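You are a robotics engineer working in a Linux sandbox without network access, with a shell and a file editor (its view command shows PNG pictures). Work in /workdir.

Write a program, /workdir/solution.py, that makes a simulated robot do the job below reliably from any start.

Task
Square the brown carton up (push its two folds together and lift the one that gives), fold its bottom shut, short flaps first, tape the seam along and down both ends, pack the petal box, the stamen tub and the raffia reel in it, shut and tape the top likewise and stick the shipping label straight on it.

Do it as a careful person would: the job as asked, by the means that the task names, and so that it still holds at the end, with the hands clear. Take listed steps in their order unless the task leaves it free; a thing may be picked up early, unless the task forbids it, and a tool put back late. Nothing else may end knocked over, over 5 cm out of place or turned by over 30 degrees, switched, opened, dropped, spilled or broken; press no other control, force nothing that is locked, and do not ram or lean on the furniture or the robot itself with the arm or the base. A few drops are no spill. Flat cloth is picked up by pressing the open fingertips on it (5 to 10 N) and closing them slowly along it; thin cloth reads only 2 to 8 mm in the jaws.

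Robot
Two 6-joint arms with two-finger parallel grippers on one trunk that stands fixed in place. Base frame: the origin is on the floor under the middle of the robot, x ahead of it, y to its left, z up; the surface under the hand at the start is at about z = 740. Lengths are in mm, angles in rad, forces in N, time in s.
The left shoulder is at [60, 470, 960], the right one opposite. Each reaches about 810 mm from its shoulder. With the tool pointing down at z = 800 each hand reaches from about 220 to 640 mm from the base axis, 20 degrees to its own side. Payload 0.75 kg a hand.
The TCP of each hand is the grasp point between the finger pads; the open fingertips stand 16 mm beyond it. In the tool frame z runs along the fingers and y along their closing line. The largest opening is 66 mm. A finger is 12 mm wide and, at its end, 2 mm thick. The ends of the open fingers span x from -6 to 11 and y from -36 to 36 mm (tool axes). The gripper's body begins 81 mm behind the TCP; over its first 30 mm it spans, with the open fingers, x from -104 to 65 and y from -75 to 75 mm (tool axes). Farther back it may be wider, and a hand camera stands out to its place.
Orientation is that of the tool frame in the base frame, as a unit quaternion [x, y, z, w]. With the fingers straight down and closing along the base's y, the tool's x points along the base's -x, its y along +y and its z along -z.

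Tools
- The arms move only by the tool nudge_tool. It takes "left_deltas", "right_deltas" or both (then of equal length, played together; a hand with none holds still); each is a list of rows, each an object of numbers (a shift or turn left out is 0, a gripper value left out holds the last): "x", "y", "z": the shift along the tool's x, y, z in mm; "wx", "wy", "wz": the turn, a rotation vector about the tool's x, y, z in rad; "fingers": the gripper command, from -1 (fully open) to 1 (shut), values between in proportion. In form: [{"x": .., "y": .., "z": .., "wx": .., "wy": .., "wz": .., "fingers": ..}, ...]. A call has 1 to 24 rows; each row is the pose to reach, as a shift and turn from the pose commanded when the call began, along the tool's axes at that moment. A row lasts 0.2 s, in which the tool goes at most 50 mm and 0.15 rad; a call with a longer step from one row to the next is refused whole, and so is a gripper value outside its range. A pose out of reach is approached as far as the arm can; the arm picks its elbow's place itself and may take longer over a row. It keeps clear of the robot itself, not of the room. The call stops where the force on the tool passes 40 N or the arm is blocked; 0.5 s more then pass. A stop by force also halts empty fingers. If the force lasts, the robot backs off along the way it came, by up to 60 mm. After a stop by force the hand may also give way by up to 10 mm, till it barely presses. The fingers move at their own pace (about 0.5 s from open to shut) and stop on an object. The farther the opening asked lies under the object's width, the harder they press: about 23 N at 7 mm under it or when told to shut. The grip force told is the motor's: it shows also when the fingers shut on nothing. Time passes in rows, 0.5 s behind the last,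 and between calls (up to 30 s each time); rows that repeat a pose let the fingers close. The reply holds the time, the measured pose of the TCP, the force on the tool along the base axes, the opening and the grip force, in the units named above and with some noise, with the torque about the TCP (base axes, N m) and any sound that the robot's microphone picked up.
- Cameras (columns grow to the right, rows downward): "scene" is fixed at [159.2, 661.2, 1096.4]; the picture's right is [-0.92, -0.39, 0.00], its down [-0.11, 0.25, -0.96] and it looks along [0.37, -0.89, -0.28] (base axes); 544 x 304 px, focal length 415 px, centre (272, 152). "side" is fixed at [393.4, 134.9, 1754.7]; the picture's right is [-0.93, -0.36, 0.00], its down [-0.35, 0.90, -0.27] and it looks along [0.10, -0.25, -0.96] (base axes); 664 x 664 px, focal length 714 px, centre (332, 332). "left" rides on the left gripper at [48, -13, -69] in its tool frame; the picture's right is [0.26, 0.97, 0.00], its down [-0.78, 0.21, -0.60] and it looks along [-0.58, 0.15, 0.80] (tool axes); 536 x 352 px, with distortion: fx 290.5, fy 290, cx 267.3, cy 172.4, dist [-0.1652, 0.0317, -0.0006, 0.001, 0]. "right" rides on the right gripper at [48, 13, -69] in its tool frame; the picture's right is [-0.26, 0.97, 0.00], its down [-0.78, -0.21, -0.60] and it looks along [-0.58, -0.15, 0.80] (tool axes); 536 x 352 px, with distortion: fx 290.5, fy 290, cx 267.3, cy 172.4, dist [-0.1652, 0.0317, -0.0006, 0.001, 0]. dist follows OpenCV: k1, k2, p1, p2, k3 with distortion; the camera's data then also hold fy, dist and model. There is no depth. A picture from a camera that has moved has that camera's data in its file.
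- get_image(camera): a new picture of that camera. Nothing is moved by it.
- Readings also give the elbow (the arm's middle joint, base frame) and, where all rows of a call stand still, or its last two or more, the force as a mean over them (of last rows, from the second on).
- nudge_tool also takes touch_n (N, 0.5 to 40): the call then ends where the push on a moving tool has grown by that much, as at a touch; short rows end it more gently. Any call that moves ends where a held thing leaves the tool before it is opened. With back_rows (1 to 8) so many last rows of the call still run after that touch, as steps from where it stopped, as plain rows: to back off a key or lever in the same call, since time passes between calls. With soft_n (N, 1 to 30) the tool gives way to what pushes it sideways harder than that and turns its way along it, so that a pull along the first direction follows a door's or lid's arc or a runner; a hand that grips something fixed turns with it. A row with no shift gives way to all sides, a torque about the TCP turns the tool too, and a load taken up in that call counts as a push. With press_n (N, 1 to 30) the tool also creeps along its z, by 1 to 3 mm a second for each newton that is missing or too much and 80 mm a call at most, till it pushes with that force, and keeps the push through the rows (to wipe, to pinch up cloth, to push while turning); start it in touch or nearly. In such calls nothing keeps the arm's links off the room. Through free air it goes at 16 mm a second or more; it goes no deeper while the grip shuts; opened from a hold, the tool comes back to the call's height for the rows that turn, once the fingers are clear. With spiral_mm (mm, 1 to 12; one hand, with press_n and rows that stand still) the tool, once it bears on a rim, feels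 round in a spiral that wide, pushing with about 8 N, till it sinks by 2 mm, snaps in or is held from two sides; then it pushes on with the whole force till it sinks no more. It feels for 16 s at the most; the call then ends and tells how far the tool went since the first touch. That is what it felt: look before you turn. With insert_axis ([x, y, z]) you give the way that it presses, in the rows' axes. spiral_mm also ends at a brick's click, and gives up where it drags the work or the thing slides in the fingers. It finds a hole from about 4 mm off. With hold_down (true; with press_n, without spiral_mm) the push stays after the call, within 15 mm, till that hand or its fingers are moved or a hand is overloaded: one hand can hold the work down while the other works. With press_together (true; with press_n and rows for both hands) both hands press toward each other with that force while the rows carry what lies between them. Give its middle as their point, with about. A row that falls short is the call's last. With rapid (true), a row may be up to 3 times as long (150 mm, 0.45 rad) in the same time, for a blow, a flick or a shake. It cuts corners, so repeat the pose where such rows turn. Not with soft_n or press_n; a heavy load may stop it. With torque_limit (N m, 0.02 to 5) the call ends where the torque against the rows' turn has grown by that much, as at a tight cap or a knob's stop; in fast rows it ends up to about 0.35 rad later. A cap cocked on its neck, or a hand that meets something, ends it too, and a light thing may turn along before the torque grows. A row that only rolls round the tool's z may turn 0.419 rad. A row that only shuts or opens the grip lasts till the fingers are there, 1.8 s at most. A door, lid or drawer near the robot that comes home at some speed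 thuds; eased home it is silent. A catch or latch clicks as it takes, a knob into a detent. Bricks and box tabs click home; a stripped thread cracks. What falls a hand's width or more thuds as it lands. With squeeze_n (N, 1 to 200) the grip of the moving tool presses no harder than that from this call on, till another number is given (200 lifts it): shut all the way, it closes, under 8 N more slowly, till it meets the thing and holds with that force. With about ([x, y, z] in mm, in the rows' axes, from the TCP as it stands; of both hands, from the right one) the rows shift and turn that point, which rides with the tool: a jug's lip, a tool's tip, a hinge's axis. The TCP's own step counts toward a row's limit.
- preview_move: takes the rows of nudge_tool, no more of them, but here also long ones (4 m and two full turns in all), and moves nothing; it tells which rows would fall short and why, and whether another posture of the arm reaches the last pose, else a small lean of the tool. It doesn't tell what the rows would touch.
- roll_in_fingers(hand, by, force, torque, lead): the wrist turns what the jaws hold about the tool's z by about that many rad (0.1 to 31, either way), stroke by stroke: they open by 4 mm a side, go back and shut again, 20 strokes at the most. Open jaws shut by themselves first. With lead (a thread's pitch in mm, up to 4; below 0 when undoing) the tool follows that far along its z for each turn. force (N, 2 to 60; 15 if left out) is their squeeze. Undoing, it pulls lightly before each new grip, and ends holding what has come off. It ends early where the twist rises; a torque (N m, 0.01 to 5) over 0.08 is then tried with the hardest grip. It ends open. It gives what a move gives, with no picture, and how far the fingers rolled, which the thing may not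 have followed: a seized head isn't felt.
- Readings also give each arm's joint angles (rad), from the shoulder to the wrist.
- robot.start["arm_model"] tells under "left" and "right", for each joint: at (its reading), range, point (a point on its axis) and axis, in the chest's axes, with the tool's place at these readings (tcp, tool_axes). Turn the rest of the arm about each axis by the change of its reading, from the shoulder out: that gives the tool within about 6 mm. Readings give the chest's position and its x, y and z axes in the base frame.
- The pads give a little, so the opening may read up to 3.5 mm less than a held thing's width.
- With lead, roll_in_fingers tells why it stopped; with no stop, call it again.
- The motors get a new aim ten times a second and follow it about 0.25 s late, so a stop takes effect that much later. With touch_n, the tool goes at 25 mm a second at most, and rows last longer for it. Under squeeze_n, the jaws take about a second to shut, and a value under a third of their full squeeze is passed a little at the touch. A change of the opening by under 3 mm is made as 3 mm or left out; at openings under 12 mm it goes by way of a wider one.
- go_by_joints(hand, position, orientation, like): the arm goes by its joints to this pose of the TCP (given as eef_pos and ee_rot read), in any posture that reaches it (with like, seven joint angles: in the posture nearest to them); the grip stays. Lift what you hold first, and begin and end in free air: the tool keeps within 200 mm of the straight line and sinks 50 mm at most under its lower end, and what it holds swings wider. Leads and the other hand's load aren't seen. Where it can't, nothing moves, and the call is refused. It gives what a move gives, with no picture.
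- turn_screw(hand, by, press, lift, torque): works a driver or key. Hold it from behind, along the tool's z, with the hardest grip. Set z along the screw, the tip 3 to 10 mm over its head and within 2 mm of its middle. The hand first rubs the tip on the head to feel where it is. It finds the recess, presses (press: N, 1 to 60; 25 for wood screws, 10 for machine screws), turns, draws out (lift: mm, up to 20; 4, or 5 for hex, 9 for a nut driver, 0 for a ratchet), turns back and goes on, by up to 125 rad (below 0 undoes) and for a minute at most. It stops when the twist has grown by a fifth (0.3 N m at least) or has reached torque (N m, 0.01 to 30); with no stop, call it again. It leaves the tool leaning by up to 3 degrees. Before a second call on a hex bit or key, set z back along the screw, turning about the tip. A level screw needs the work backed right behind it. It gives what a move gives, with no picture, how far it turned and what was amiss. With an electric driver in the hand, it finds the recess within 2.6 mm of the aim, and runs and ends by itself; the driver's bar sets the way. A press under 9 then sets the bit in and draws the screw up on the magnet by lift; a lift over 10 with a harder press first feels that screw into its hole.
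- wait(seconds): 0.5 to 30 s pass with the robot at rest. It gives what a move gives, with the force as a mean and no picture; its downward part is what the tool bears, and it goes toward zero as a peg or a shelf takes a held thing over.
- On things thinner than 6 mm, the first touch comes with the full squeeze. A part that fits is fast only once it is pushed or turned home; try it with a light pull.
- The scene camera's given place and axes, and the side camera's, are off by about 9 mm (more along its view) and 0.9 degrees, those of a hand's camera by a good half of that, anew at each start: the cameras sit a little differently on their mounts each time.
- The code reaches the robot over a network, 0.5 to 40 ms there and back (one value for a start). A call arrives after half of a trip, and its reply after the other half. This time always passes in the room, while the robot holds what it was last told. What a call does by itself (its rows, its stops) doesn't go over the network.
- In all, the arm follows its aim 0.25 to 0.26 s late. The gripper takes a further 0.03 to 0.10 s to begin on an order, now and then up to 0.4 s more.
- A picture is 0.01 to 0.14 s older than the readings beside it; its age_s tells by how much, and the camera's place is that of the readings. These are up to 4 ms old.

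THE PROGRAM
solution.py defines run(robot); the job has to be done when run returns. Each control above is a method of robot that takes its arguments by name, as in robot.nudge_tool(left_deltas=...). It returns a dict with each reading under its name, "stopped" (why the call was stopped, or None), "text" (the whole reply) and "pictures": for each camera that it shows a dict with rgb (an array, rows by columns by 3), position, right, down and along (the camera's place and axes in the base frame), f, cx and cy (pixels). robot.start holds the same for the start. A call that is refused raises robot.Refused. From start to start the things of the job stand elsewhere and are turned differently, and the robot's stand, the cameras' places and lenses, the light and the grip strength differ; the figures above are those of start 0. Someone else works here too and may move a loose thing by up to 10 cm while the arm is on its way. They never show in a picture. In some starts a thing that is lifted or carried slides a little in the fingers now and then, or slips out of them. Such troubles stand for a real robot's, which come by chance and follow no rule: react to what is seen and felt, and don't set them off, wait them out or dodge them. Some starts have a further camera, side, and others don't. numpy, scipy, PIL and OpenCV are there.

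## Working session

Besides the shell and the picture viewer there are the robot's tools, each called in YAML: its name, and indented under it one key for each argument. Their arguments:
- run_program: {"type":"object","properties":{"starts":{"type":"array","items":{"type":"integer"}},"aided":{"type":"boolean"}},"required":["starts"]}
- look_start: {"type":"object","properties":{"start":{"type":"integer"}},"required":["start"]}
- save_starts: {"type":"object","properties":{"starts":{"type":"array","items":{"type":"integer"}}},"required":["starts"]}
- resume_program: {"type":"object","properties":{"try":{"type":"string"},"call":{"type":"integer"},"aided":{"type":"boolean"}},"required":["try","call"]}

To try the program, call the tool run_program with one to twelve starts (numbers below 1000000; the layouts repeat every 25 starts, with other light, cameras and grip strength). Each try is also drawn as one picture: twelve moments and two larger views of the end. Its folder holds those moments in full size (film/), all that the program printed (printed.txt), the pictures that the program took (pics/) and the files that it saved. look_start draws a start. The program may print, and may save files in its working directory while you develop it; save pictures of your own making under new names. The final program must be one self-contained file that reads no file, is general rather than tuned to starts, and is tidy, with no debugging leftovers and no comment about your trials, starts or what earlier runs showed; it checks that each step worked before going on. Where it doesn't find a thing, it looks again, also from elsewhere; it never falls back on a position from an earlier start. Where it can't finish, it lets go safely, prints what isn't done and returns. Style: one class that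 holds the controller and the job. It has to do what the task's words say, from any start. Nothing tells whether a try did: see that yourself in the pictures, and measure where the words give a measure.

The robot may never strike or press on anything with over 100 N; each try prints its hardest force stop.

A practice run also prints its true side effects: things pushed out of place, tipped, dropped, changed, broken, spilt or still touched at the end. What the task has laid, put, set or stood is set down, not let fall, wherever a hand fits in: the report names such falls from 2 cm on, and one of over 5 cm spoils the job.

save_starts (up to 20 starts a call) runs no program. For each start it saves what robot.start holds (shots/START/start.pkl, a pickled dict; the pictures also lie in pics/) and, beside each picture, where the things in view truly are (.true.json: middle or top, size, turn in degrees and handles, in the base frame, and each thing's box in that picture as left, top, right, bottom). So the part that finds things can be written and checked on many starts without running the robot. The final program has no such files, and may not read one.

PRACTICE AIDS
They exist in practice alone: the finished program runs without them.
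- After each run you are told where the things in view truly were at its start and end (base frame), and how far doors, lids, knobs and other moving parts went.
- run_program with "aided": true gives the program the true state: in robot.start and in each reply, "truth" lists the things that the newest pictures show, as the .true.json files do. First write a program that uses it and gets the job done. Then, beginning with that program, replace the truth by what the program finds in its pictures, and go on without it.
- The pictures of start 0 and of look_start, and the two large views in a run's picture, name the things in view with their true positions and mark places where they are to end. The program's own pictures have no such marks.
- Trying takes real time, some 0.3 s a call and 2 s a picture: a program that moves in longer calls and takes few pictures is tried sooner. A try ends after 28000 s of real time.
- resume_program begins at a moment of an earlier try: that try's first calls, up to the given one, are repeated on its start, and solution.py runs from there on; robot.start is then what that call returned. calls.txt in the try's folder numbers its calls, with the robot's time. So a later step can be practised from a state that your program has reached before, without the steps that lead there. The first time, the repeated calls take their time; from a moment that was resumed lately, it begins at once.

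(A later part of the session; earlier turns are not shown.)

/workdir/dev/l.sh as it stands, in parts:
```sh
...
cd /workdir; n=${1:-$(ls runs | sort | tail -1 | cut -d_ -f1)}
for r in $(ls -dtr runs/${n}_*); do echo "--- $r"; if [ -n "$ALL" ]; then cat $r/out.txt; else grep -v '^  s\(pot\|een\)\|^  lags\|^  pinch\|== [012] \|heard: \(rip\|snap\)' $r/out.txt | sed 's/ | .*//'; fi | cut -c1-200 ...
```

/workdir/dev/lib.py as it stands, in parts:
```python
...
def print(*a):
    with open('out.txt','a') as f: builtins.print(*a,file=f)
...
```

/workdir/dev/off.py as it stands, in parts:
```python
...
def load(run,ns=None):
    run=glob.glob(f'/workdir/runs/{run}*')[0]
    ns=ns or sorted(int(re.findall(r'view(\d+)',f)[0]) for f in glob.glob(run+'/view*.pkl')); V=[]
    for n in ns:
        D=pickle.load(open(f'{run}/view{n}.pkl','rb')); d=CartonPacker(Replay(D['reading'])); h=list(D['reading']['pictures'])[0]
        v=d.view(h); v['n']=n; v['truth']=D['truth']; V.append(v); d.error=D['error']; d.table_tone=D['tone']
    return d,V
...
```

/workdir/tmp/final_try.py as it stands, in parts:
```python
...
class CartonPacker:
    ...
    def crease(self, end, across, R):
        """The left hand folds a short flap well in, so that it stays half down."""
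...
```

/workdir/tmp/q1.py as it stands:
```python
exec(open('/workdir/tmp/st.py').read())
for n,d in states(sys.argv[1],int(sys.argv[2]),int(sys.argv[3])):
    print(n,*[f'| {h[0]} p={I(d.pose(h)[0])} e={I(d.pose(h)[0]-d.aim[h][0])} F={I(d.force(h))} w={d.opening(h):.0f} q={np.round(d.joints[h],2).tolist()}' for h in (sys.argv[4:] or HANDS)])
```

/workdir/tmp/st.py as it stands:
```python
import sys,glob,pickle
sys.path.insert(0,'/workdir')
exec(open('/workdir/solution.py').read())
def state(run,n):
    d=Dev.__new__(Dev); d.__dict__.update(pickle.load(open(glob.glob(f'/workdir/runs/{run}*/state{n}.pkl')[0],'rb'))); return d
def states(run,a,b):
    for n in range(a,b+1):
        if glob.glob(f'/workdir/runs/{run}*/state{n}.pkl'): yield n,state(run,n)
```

View /workdir/tmp/a.png

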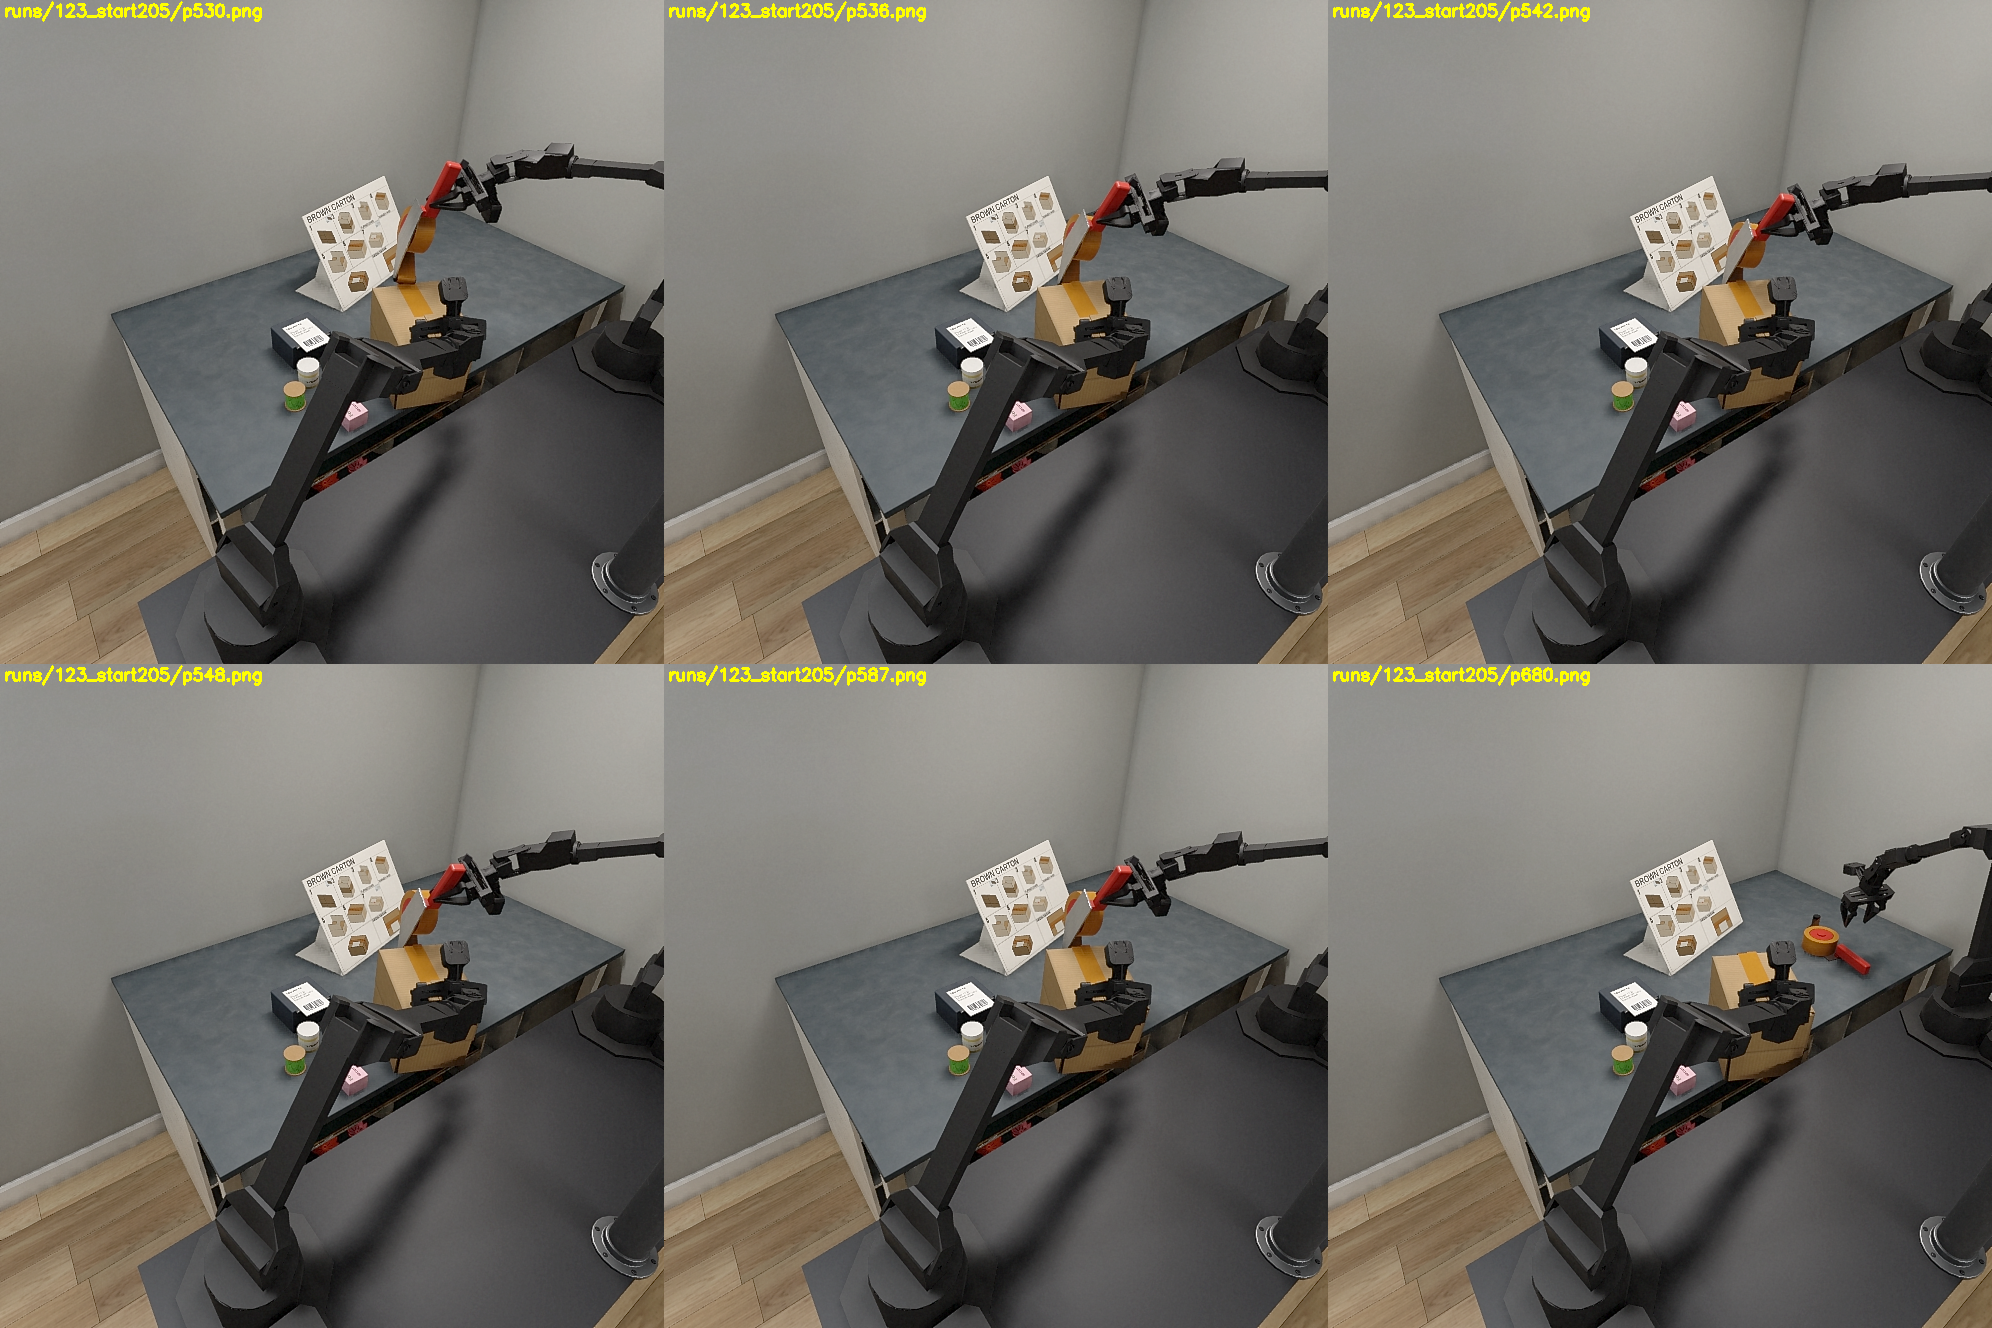

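```bash
cd /workdir && for s in 200 202 204 212; do echo == $s $(grep ^edge runs/123_start$s/out.txt); grep -E -B8 "^ wall (2|1|3 65)" runs/123_start$s/out.txt | grep -v snap | sed 's/l p=.* r p=/r /; s/heard: //' | cut -c1-150; done; grep -h "seen vivid" runs/123_start*/out.txt | awk '{print $0}' | sed 's/  seen vivid//' | tr '\n' ';' | cut -c1-3500
```

```text
== 200 edge 350.0
[541] r 552,-221,1141 e=0,-1,2 F=-6,-1,-3 w=21.8 t=590 gun h=18,11,-3 tw=-1 pv=5 roller=132,10,12  1 1 0 ? (433,-220,876 -20 90)
 taped 0 2 109
  TEXT 547 ['rip']
[548] r 518,-206,1108 e=8,-7,-8 F=13,0,-4 w=22.8 t=596 gun h=17,6,-4 tw=4 pv=4 roller=142,4,-13  1 1 0 ? (433,-220,876 -20 90)
  TEXT 549 ['rip']
[550] r 528,-213,1097 e=6,-8,-1 F=-4,-2,-6 w=23.3 t=597 gun h=17,6,-5 tw=6 pv=3 roller=142,2,-28  1 1 0 ? (433,-220,876 -20 90)
[556] r 532,-212,1080 e=9,-10,2 F=16,0,-1 w=25.7 t=601 gun h=20,3,-5 tw=13 pv=2 roller=147,3,-47  ? -2 0 ? (430,-225,876 -20 90)
 wall 2 73
== 202 edge 254.0
[1149] r 504,-220,1054 e=1,-3,-2 F=-4,-3,-2 w=21.7 t=1207 gun h=16,3,-4 tw=-2 pv=3 roller=126,9,8  90 90 90 90 (373,-213,792 157 90)
 taped 0 2 98
  TEXT 1153 ['rip']
[1154] r 479,-210,1029 e=5,-6,-4 F=12,0,-5 w=22.0 t=1211 gun h=17,1,-3 tw=1 pv=3 roller=135,6,-14  90 90 90 90 (373,-213,792 157 90)
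[1160] r 468,-201,1016 e=9,-9,0 F=15,0,-5 w=24.4 t=1215 gun h=18,-3,-4 tw=9 pv=3 roller=133,9,-25  90 90 90 90 (373,-213,792 157 90)
[1166] r 477,-205,1003 e=10,-9,8 F=16,2,-2 w=25.4 t=1219 gun h=19,-3,-4 tw=11 pv=2 roller=130,10,-41  90 90 90 90 (367,-211,792 157 90)
 wall 1 81
--
  seen vivid [ 13.7 -13.1   2.5   2.1] 68 28
  TEXT 1198 ['rip']
[1199] r 472,-199,1045 e=4,-4,3 F=11,0,-5 w=22.0 t=1267 gun h=19,0,-3 tw=1 pv=3 roller=125,13,0  90 90 90 90 (366,-211,792 157 90)
  TEXT 1201 ['rip']
[1202] r 480,-202,1026 e=6,-6,2 F=12,0,-5 w=22.9 t=1268 gun h=20,-1,-3 tw=5 pv=3 roller=126,12,-22  90 90 90 90 (366,-211,792 157 90)
  TEXT 1203 ['rip']
[1204] r 495,-210,1011 e=6,-7,8 F=-3,-3,-4 w=23.1 t=1270 gun h=21,-2,-4 tw=5 pv=2 roller=125,14,-40  90 90 90 90 (366,-211,792 157 90)
 wall 3 65
== 204 edge 246.0
 taped 3 2 98
  TEXT 405 ['rip']
[406] r 493,-204,1114 e=8,-5,-5 F=12,-1,-3 w=21.7 t=409 gun h=18,12,-6 tw=-0 pv=4 roller=144,13,-11  2 -0 ? -0 (452,-51,876 160 90)
  TEXT 407 ['rip']
[408] r 506,-209,1104 e=7,-8,3 F=-3,-3,-6 w=22.0 t=410 gun h=18,11,-7 tw=1 pv=3 roller=145,13,-24  2 -0 ? -0 (452,-51,876 160 90)
[414] r 500,-204,1081 e=14,-13,0 F=18,1,-2 w=24.1 t=414 gun h=19,7,-7 tw=10 pv=3 roller=146,15,-47  -0 2 ? -0 (448,-53,879 160 90)
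 wall 2 73
== 212 edge 254.0
  TEXT 1097 ['rip']
[1098] r 477,-193,1037 e=6,-5,2 F=13,0,-6 w=21.8 t=1181 gun h=12,8,4 tw=1 pv=1 roller=137,3,-2  90 90 90 90 (376,-216,792 158 90)
  TEXT 1100 ['rip']
[1101] r 484,-194,1021 e=7,-7,4 F=14,-1,-4 w=22.8 t=1183 gun h=13,5,5 tw=4 pv=2 roller=137,8,-19  90 90 90 90 (376,-216,792 158 90)
  TEXT 1103 ['rip']
[1104] r 495,-199,1003 e=10,-9,6 F=16,0,-7 w=24.1 t=1185 gun h=14,2,4 tw=8 pv=2 roller=139,8,-41  90 90 90 90 (376,-216,792 158 90)
 wall 3 65
 [11.7 -2.4  2.1  3.9] 54 31; [11.3 -4.5  2.3  4.1] 53 46; [ 9.7 -7.4  1.6  3.7] 70 33; [ 7.6 -9.3  2.2  4. ] 54 39; [12.2 -2.3  0.2  4.8] 56 33; [11.1 -5.5  1.   4.8] 57 46; [11.8 -7.3 -0.2  4.8] 61 41; [ 7.8 -6.3  0.7  5.4] 48 45; [ 9.4 -0.2 -3.   6. ] 57 36; [13.6 -1.5  0.6  4.3] 45 33; [12.4 -9.   1.5  4. ] 52 40; [ 11.1 -11.4   0.9   4. ] 73 29; [ 10.9 -16.    0.1   3.6] 61 31; [19.7 -8.  -0.3  4.1] 53 35; [19.1 -9.9  0.2  4.2] 59 43; [ 18.8 -11.5  -0.4   5.9] 74 28; [ 16.6 -11.2  -1.2   7.5] 58 33; [14.6 -3.6  2.4  3.3] 47 38; [13.6 -9.7  3.4  3.1] 51 44; [ 11.4 -10.3   2.2   3. ] 72 31; [ 7.5 -5.   1.7  3.4] 56 32; [ 13.7 -13.1   2.5   2.1] 68 28; [ 13.2 -12.    1.    2.9] 45 40; [13.4 -8.5  1.6  3.5] 58 45; [ 12.3 -10.2   1.3   3.5] 67 34; [ 10.9 -11.6   0.3   3.4] 56 33; [12.4 -0.2 -0.1  3.5] 51 30; [10.6 -5.8  0.9  3.1] 51 45; [ 9.3 -7.9  0.9  3. ] 66 40; [ 8.9 -8.2  1.1  2.8] 55 35; [ 8.6 -8.   1.3  3. ] 55 36; [ 8.1 -9.6 -2.3  3.8] 64 28; [10.3 -1.2 -2.6  4.7] 50 34; [ 9.2 -6.2 -1.8  4.5] 59 47; [ 7.7 -8.4 -2.3  4.5] 71 37; [ 5.9 -7.9 -1.6  4.7] 59 33; [14.7  0.7 -1.6  3.5] 52 28; [13.6 -6.9 -0.   3.4] 47 50; [11.6 -9.2 -0.1  3.5] 72 33; [10.3 -8.1  0.   3.5] 58 34; [11.7  0.1 -4.7  4.7] 48 35; [ 8.5 -3.3 -1.7  5.3] 53 40; [ 9.3 -5.7 -2.4  5.1] 69 36; [ 6.9 -5.7 -1.7  5.2] 56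 33; [12.1 -0.6 -3.   5.2] 44 31; [ 9.6 -4.2 -2.6  4.6] 40 44; [ 9.5 -5.3 -2.9  4.5] 61 39; [ 7.5 -6.8 -3.1  4.4] 52 39; [ 7.4 -2.3 -5.8  5.2] 56 35; [ 12.1 -10.8  -2.    2.9] 63 27; [  9.6 -10.1  -2.6   3.3] 63 29; [ 8.   0.4  5.5 -0.3] 56 32; [ 8.   2.2  5.3 -0.3] 53 47; [ 5.2 -1.5  5.5 -0.3] 73 33; [2.7 0.5 7.  0. ] 49 42; [10.1  0.2  2.9  1.6] 56 34; [ 8.2 -0.4  3.3  1.6] 57 48; [ 9.3 -1.2  3.4  1.5] 66 39; [ 7.6 -4.3  4.2  1.6] 49 41; [8.5 2.6 3.6 1.7] 56 29; [9.2 0.3 3.6 1.9] 54 42; [ 5.9 -3.4  2.8  1.5] 73 31; [ 3.2 -2.8  3.5  1.5] 52 40; [ 9.7  3.6  2.4 -3.8] 56 30; [ 8.7  1.   1.  -4.5] 50 48; [ 3.7 -0.5  1.3 -4.1] 64 37; [ 3.6  0.2  1.6 -4.4] 50 39; [10.7  3.1 10.3  1.7] 58 29; [11.6  0.4 10.7  1.9] 52 43; [10.  -5.7  9.2  1.3] 75 33; [ 8.4 -6.1  8.4  1.2] 59 31; [10.9 -1.3  9.5  2.1] 63 28; [10.  -2.3 10.   2.1] 64 44; [ 8.  -2.3  8.6  2.1] 69 36; [ 7.6 -4.3  7.8  2.2] 59 33; [12.1 -2.8  3.   3.5] 61 25; [10.9 -4.6  2.9  3.4] 69 43; [11.4 -7.2  2.1  3.2] 77 29; [  9.3 -10.    2.5   3.2] 56 41; [11.9 -4.8  1.1  3.7] 66 25; [11.9 -5.7  1.3  3.9] 77 45; [ 9.2 -5.6  1.3  4.1] 72 35; [ 7.5 -4.5  1.8  4. ] 53 43; [13.6 -1.2  2.6  2.7] 70 22; [12.6 -4.3  2.3  2.5] 68 40; [12.2 -7.8  2.   2.4] 77 30; [10.4 -6.4  2.9  2.5] 56 39; [13.  -0.7 -4.7  6.2] 66 23; [12.  -6.1 -3.5  6. ] 66 52; [ 8.5 -5.  -2.3  6.6] 68 41; [ 7.2 -3.9 -1.9  6.4] 55 40; [11.9 -3.7  5.2  1.7] 55 28; [11.  -4.4  5.3  2. ] 58 37; [ 9.2 -6.4  5.   1.8] 74 31; [ 8.3 -6.2  5.2  1.9] 56 35; [11.4 -2.2  5.7  2.1] 67 23; [10.3 -5.1  5.2  1.9] 59 36; [10.2 -6.8  4.9  1.7] 69 32; [ 7.4 -6.5  5.   2. ] 53 37; [ 9.5 -2.2  5.5  2.2] 51 38; [ 9.7 -5.4  5.4  1.8] 58 41; [ 8.3 -7.3  4.9  1.7] 78 29; [ 7.4 -8.1  5.6  1.8] 54 37; [ 7.8 -5.2  1.2  2.7] 54 30; [ 7.6 -5.9  1.4  3.1] 63 37; [ 6.9 -7.2  1.7  3. ] 70 33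; [ 4.9 -6.9  1.9  3.2] 53 36; [16.6 -1.2 -2.   4.8] 50 33; [16.4 -1.4 -2.   4.5] 41 36; [15.7 -4.9 -2.3  4.2] 53 39; [16.1 -5.6 -3.4  3.9] 77 27; [14.2 -6.3 -3.6  3.9] 62 34; [13.2 -1.7 -1.   4.2] 49 30; [13.4 -4.4 -1.6  3.7] 55 43; [13.7 -5.2 -2.6  3.4] 76 27; [ 9.2 -0.9 -1.4  4. ] 51 41; [13.   1.  -9.4  3.8] 31 47; [11.8 -3.3 -2.6  5.6] 55 33; [11.9 -5.6 -3.7  5.4] 76 26; [ 9.8 -5.5 -
```

```bash
cd /workdir
sed -n 23,34p runs/123_start212/out.txt | cut -c1-200; python3 tmp/q1.py 123_start212 118 129 left | cut -c1-70; echo; sed -n 331,350p runs/123_start204/out.txt | cut -c1-200;  python3 tmp/q1.py 123_start204 1170 1178 left
```

```text
== 2 clear_goods [111] t=111 w 2 B 0 ? 0 ? T ? ? ? ? (476,-81,742 -79 0) | reel 374,253,765 -25 | tub 442,265,769 -89 | box 322,149,760 53 | label 553,159,815 -100 | gun 471,-511,769 4
  seen card [476.8 -79.3  11.7   2.3] 196 21
 last look card [-0.9 -0.1  0.5  0.3]
  TEXT 129 ['stopped in row 2 (left hand): the force on the tool passed its limit at 40 N (the readings are from after the stop); the commanded pose is now the mea']
[129] l p=450,50,754 e=0,0,0 F=-1,1,4 r p=531,-365,761 e=0,0,0 F=1,-2,1 
MISHAP an arm was stopped on its way ['square', 'open_out', 'break_open', 'move', 'move', 'check_stop']
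[130] l p=450,50,754 e=0,0,0 F=-1,1,4 r p=531,-365,761 e=0,0,0 F=1,-2,1 w 2 B 0 0 0 -0 T ? ? 0 -0 (475,-75,742 -79 0)
  seen card [471.3 -45.7  10.4   1.8] 215 4
  seen card [470.4 -45.7  10.8   2.2] 202 11
 last look card [-0.9 -0.1  0.4  0.4]
[414.6 408.9 408.7 408.5 408.6 409.1 408.6 409.2 409.1 408.7 408.2 408.6]
[168] l p=445,100,755 e=0,3,-3 F=6,-5,-4 r p=530,-356,767 e=3,-2,1 F=-10,-1,2 w 2 B 0 0 0 -0 T ? 0 0 0 (469,-47,742 -79 0)
118 | l p=452,51,761 e=0,-1,3 F=-6,4,3 w=0 q=[0.7, 0.82, 1.43, 0.63, 0
119 | l p=452,50,761 e=0,-2,2 F=-4,3,3 w=0 q=[0.7, 0.82, 1.43, 0.63, 0
120 | l p=454,52,760 e=2,0,1 F=0,0,2 w=0 q=[0.7, 0.82, 1.43, 0.63, 0.5
121 | l p=453,53,758 e=1,1,-1 F=1,-1,2 w=0 q=[0.7, 0.82, 1.43, 0.63, 0
122 | l p=449,52,756 e=-3,0,-2 F=-2,2,1 w=0 q=[0.7, 0.82, 1.43, 0.63, 
123 | l p=448,52,753 e=-4,2,0 F=-12,12,15 w=0 q=[0.71, 0.84, 1.42, 0.6
124 | l p=449,51,754 e=-4,3,0 F=-13,14,15 w=0 q=[0.71, 0.84, 1.41, 0.6
125 | l p=449,51,753 e=-4,3,-1 F=-14,22,15 w=0 q=[0.71, 0.84, 1.41, 0.
126 | l p=449,51,753 e=-4,3,-1 F=-12,26,15 w=0 q=[0.71, 0.84, 1.41, 0.
127 | l p=449,51,753 e=-3,2,0 F=-10,28,13 w=0 q=[0.71, 0.84, 1.41, 0.6
128 | l p=449,51,753 e=-4,2,0 F=-15,34,13 w=0 q=[0.71, 0.84, 1.41, 0.6

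== 11 tape [1161] t=1276 w 90 B 90 90 ? ? T 90 90 90 90 (456,-54,792 -21 90) | reel 351,-143,773 12 | tub 369,-83,776 44 | box 448,-147,767 159 tilt 3 | label 535,132,815 -56 | gun 468,-570,769 -22
  spot label [530. 128.  30.] 0.86
  seen white [530.  126.9  33.2] 96 9
 label grip (-30, -90)
  TEXT 1177 ['stopped in row 11 (left hand): the arm was blocked (hand on something outside); the commanded pose is now the measured one']
[1177] l p=447,100,820 e=0,0,0 F=1,-1,0 w=4.5 r p=298,-540,1110 e=-2,0,0 F=-2,1,-2 
MISHAP an arm was stopped on its way ['label', 'move', 'move', 'check_stop']
[1178] l p=447,100,820 e=0,0,0 F=1,-1,0 w=4.5 r p=298,-540,1110 e=-2,0,0 F=-2,1,-2 w 90 B 90 90 90 ? T 90 90 90 90 (456,-54,792 -21 90)
  lags [ 7.5 13.8]
  spot label [658. 128.  70.] 0.33
  spot label [738. 260. -90.] 0.51
  seen white [740.  269.  -92.5] 18 24
  spot label [730. 208.  50.] 0.35
  spot label [734. 256. -90.] 0.5
  seen white [737.4 258.8 -91.3] 16 25
  spot label [766. 244.  80.] 0.36
  spot label [734. 264. -90.] 0.5
  seen white [733.9 268.8 -91.1] 19 24
MISHAP the label is not to be found ['label', 'find']
[1242] l p=464,64,1086 e=-1,1,5 F=-6,9,-5 r p=300,-540,1111 e=0,0,1 F=1,0,0 w 90 B 90 ? 90 ? T 90 90 90 90 (456,-54,792 -21 90)
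1170 | l p=446,109,1007 e=-1,-1,-3 F=0,2,-3 w=66 q=[0.94, 0.86, 0.49, -0.58, 1.97, -0.98]
1171 | l p=446,81,967 e=0,-1,-1 F=4,-7,-4 w=66 q=[1.12, 0.51, 1.68, 1.56, -1.1, 0.57]
1172 | l p=447,80,822 e=0,-1,4 F=-2,6,3 w=34 q=[1.12, 0.86, 1.66, 1.4, -1.13, 0.93]
1173 | l p=447,80,822 e=0,-2,3 F=-2,5,4 w=34 q=[1.12, 0.86, 1.66, 1.4, -1.13, 0.93]
1174 | l p=447,81,819 e=0,-1,1 F=0,1,2 w=34 q=[1.12, 0.86, 1.66, 1.4, -1.13, 0.93]
1175 | l p=484,111,812 e=0,4,-6 F=3,-5,-6 w=34 q=[1.02, 0.85, 1.67, 1.31, -1.07, 0.95]
1176 | l p=486,111,818 e=1,5,0 F=1,-2,0 w=4 q=[1.02, 0.85, 1.67, 1.31, -1.07, 0.95]
1178 | l p=447,100,820 e=0,0,0 F=1,-1,0 w=4 q=[1.1, 0.82, 1.7, 1.46, -1.11, 0.83]
```

```bash
cd /workdir && sed -n 160,236p runs/123_start209/out.txt | grep -E "pick|MISHAP|^\[|seen card \[ *[0-9.]+ +-[0-9.]+ +-?[0-9.]+ +[89]|pink" | sed 's/ w 89 B.*T / /' | cut -c1-150; echo; sed -n 15,26p runs/123_start215/out.txt | cut -c1-170; python3 tmp/q1.py 123_start215 421 441 left | cut -c1-60
```

```text
  seen pink [314.7 287.5  74.1] 92 0
 pick left stamen tub [447.9 346.9   0.2] 1 -37.60749549688398 15
[607] l p=453,343,806 e=0,-2,0 F=2,0,-4 w=49.0 r p=299,-541,1115 e=-1,-1,5 F=2,-1,1 0 0 ? 1 (398,-256,792 -180 90)
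[618] l p=378,30,782 e=0,1,-1 F=2,-4,-1 r p=299,-541,1116 e=-1,-1,6 F=1,0,0 ? 0 0 1 (398,-256,792 -180 90)
  seen pink [314.6 287.4  73.9] 93 0
  seen card [ 397.9 -164.4   -0.5   91.1    0.    -0.5    1.6   -0.7] 170 25
 pick right stamen tub [373.3  32.   -0.3] 0.85 -1.9731982588902355 34
[662] l p=299,331,1115 e=-1,1,5 F=1,0,-1 r p=378,31,800 e=0,-1,-6 F=3,3,-4 w=48.6 ? 0 0 1 (398,-256,792 -180 90)
[671] l p=299,331,1116 e=-1,1,6 F=1,-1,1 r p=472,-201,815 e=0,-3,2 F=0,1,3 w=48.6 0 0 0 1 (398,-256,792 -180 90)
[680] l p=299,331,1116 e=-1,1,6 F=1,-1,0 r p=473,-195,790 e=0,0,0 F=1,1,-3 0 0 0 ? (398,-256,792 -180 90)
  seen pink [314.6 287.5  73.8] 92 0
 pick left raffia reel [438.9 239.8   9. ] 1 -11.27547353910682 15
[709] l p=442,241,805 e=1,1,1 F=-1,1,-3 w=46.8 r p=297,-540,1110 e=-3,0,0 F=2,-1,0 0 0 0 ? (398,-256,792 -180 90)
[724] l p=378,26,784 e=0,0,0 F=3,-4,-4 r p=297,-540,1111 e=-3,0,1 F=1,-1,1 ? 0 0 1 (398,-256,792 -180 90)
  seen pink [314.7 287.4  73.8] 92 0
  seen card [ 397.5 -164.9   -0.5   90.9    0.    -0.7    1.5   -1.3] 163 30
 pick right raffia reel [375.3  29.3  -0. ] 0.85 -2.2729261828266516 33
[756] l p=300,331,1115 e=0,1,5 F=1,0,0 r p=381,27,796 e=1,-3,-8 F=4,8,-4 w=46.8 ? 0 0 1 (398,-256,792 -180 90)
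[764] l p=300,331,1116 e=0,1,6 F=1,0,0 r p=474,-134,812 e=1,-2,1 F=0,1,2 w=46.8 0 0 0 1 (398,-256,792 -180 90)
[774] l p=299,331,1116 e=-1,1,6 F=2,-1,0 r p=475,-131,797 e=0,0,0 F=3,3,0 0 0 0 ? (398,-256,792 -180 90)
  seen pink [314.7 287.6  73.9] 93 0
 pick left petal box [314.7 287.6  73.9] 1 253.93650577105439 15
  seen pink [317.  287.6  74.1] 63 2
[795] l p=318,288,794 e=1,0,1 F=0,0,-5 w=50.4 r p=297,-541,1110 e=-3,-1,0 F=3,-1,0 0 0 ? 1 (398,-256,792 -180 90)
[807] l p=359,51,771 e=-1,1,0 F=1,-2,-4 r p=297,-540,1111 e=-3,0,1 F=2,0,0 ? 0 0 1 (398,-256,792 -180 90)
  seen pink [359.9  52.6  29.7] 92 0
  seen card [ 397.6 -164.5   -0.5   90.9    0.    -0.6    2.    -1.3] 171 19
 pick right petal box [359.9  52.6  29.7] 0.79 29.65215290438772 16
  seen pink [363.1  53.4  29.4] 62 1
[835] l p=298,331,1111 e=-2,1,1 F=1,-2,1 r p=364,53,783 e=1,-1,-10 F=-1,-1,-5 ? 0 0 1 (398,-256,792 -180 90)
  seen pink [368.7 -38.9  11.8] 51 1
MISHAP the goods are out of reach ['pack_next', 'plan_packing']
[845] l p=288,61,1011 e=-1,-1,-2 F=3,-5,1 r p=299,-540,1110 e=-1,0,0 F=4,-1,2 0 0 0 1 (398,-256,792 -180 90)
[845] l p=288,61,1011 e=0,0,0 F=3,-5,1 r p=299,-540,1110 e=-1,0,0 F=4,-1,2 
  seen pink [370.4 -39.   11.9] 61 1
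MISHAP the goods are out of reach ['pack_next', 'plan_packing']
[856] l p=282,-25,1001 e=-1,-2,-8 F=2,-12,1 r p=300,-540,1110 e=0,0,0 F=1,0,0 0 0 0 1 (398,-256,792 -180 90)
[856] l p=282,-25,1001 e=0,0,0 F=2,-12,1 r p=300,-540,1110 e=0,0,0 F=1,0,0 
  seen pink [370.5 -39.1  11.8] 59 2

 pick left raffia reel [488.5  92.6  -3.5] 1 -41.37102188703183 15
  spot raffia reel [486.  92.   0.] 0.8
  seen card [488.1  93.4  -3.5] 43 15
[95] l p=492,91,806 e=4,-2,2 F=0,0,-4 w=46.9 r p=299,-539,1110 e=-1,1,0 F=3,0,0 w 2 B 0 0 0 -0 T 0 ? 0 ? (500,-205,742 -105 0)
  TEXT 96 ['stopped in row 4 (left hand): the held thing left the tool; the commanded pose is now the measured one']
[96] l p=488,96,898 e=0,0,0 F=0,-1,1 r p=299,-539,1110 e=-1,1,0 F=0,0,1 
MISHAP an arm was stopped on its way ['clear_goods', 'shift', 'move', 'move', 'check_stop']
[97] l p=488,96,898 e=0,0,0 F=0,-1,1 r p=299,-539,1110 e=-1,1,0 F=0,0,1 w 2 B 0 0 0 -0 T 0 ? 0 ? (500,-205,742 -105 0)
  lags [-2.5 -1.9 -2.  -2.2 -1.6 -2.7 -2.  -1.2 -1.5 -1.7 -1.2  6.7]
  spot raffia reel [490. 108.   0.] 0.82
  seen card [490.6 107.   -0. ] 42 17
  spot stamen tub [466. 168.   0.] 0.86
421 | l p=388,-26,991 e=2,1,1 F=-2,3,1 w=66 q=[1.19, 0.46, 1
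422 | l p=389,-33,988 e=4,2,-3 F=3,-9,0 w=66 q=[1.17, 0.44, 
423 | l p=380,-34,960 e=1,2,0 F=2,-2,5 w=66 q=[1.18, 0.48, 1
424 | l p=369,-34,933 e=2,3,-2 F=3,-2,7 w=66 q=[1.21, 0.51, 
425 | l p=372,-46,952 e=4,4,3 F=-1,5,11 w=66 q=[1.21, 0.52, 
426 | l p=369,-60,961 e=4,5,4 F=-3,7,14 w=65 q=[1.23, 0.55, 
427 | l p=367,-65,959 e=6,5,4 F=-1,6,14 w=54 q=[1.24, 0.56, 
428 | l p=365,-66,955 e=8,5,4 F=1,1,14 w=44 q=[1.25, 0.57, 1
429 | l p=363,-67,949 e=9,6,2 F=5,-1,15 w=32 q=[1.26, 0.58, 
430 | l p=362,-67,946 e=11,5,4 F=0,2,2 w=21 q=[1.26, 0.58, 1
431 | l p=362,-67,946 e=11,5,4 F=0,2,2 w=21 q=[1.26, 0.58, 1
432 | l p=363,-67,947 e=12,5,5 F=0,0,2 w=20 q=[1.26, 0.58, 1
433 | l p=364,-67,947 e=12,5,6 F=2,-2,2 w=20 q=[1.26, 0.58, 
434 | l p=363,-66,947 e=12,6,5 F=1,0,1 w=22 q=[1.26, 0.58, 1
435 | l p=363,-66,947 e=12,6,5 F=0,0,0 w=22 q=[1.26, 0.58, 1
436 | l p=362,-67,946 e=10,6,4 F=0,-2,-2 w=22 q=[1.26, 0.58,
437 | l p=362,-67,946 e=10,6,4 F=0,-2,-2 w=22 q=[1.26, 0.58,
438 | l p=317,-56,962 e=0,0,-1 F=6,-13,-9 w=32 q=[1.32, 0.47
439 | l p=317,-56,962 e=0,0,-1 F=6,-13,-9 w=32 q=[1.32, 0.47
440 | l p=316,-56,961 e=-2,0,-2 F=7,-10,-10 w=32 q=[1.32, 0.
441 | l p=316,-56,961 e=-2,0,-2 F=7,-10,-10 w=32 q=[1.32, 0.
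```

```bash
cd /workdir && python3 - <<'E'
import json,glob,numpy as np
for s in (4,9,0):
    for f in glob.glob(f'shots/{s}/*.true.json')+glob.glob(f'shots/{s}/pics/*side.true.json'):
        T=json.load(open(f)); T=T if isinstance(T,list) else T.get('things',T)
        d={t['name']:t for t in T}
        k=[n for n in d if 'feed' in n or 'label' in n]
        if len(k)>=2: print(s,[(n,d[n].get('centre'),d[n].get('size'),d[n].get('yaw'),d[n].get('handles')) for n in k]); break
E
grep -h -E "label grip|^ label " runs/123_start*/out.txt | tr '\n' ';'; for s in 202 208 211 212 217 219; do n=$(grep -E "^== 11" runs/123_start$s/out.txt | sed 's/.*tape \[\([0-9]*\)\].*/\1/'); python3 tmp/q1.py 123_start$s $((n+11)) $((n+16)) left | grep -E "w=([0-9]|34) " | cut -c1-52 | tail -3 | tr '\n' ' '; echo; done
```

```text
4 [('shipping label', [535.0, 132.0, 815.0], [76.0, 114.0, 0.0], -56.0, None), ('label feeder', [557.0, 146.0, 777.0], [120.0, 118.0, 75.0], -56.0, None)]
9 [('shipping label', [560.0, 308.0, 815.0], [76.0, 114.0, 0.0], -118.0, None), ('label feeder', [583.0, 296.0, 777.0], [120.0, 118.0, 75.0], -118.0, None)]
0 [('shipping label', [615.0, 104.0, 815.0], [76.0, 114.0, 0.0], -88.0, None), ('label feeder', [641.0, 105.0, 777.0], [120.0, 118.0, 75.0], -88.0, None)]
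 label grip (0, 90); label [0.6 3.  0. ]; label grip (-30, -90); label grip (0, 90); label [0.4 5.1 0.1]; label grip (0, 90); label [-2.4  3.5 -0.1]; label grip (0, 90); label [1.1 7.5 0.7]; label grip (0, 90); label [-2.2  1.8  0.2]; label grip (-30, 90); label [ 2.7  7.  -1.1];1354 | l p=457,91,818 e=-1,0,-1 F=2,-2,2 w=34 q=[0.9 1355 | l p=499,77,819 e=-2,0,1 F=-6,6,3 w=34 q=[0.91 1356 | l p=501,77,823 e=0,0,5 F=-13,10,12 w=0 q=[0.9 
1069 | l p=444,180,818 e=0,0,0 F=-3,2,4 w=34 q=[0.83 1070 | l p=486,162,819 e=0,0,1 F=-5,4,4 w=34 q=[0.77 1071 | l p=488,161,824 e=2,-2,6 F=-13,8,12 w=0 q=[0. 
1178 | l p=530,228,818 e=1,0,0 F=-1,1,-1 w=34 q=[0.6 1179 | l p=571,218,819 e=-1,0,1 F=-5,2,3 w=34 q=[0.5 1180 | l p=574,217,822 e=1,0,4 F=-11,6,11 w=0 q=[0.5 
1255 | l p=460,193,818 e=1,0,0 F=1,-2,-5 w=34 q=[0.8 1256 | l p=504,183,822 e=1,0,3 F=-4,4,4 w=34 q=[0.76 1257 | l p=505,182,822 e=2,-1,4 F=-11,7,9 w=0 q=[0.7 
1258 | l p=519,143,817 e=2,2,-1 F=-5,6,3 w=34 q=[0.9 1259 | l p=520,143,822 e=4,2,4 F=-12,7,12 w=0 q=[0.9 1260 | l p=466,130,966 e=4,0,-3 F=0,2,-4 w=0 q=[1.05 
1175 | l p=408,111,818 e=1,0,0 F=1,-1,0 w=34 q=[0.95 1176 | l p=449,111,816 e=-3,0,-2 F=-4,4,4 w=34 q=[0. 1177 | l p=450,110,818 e=-2,-1,0 F=-12,8,8 w=4 q=[0. 
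```

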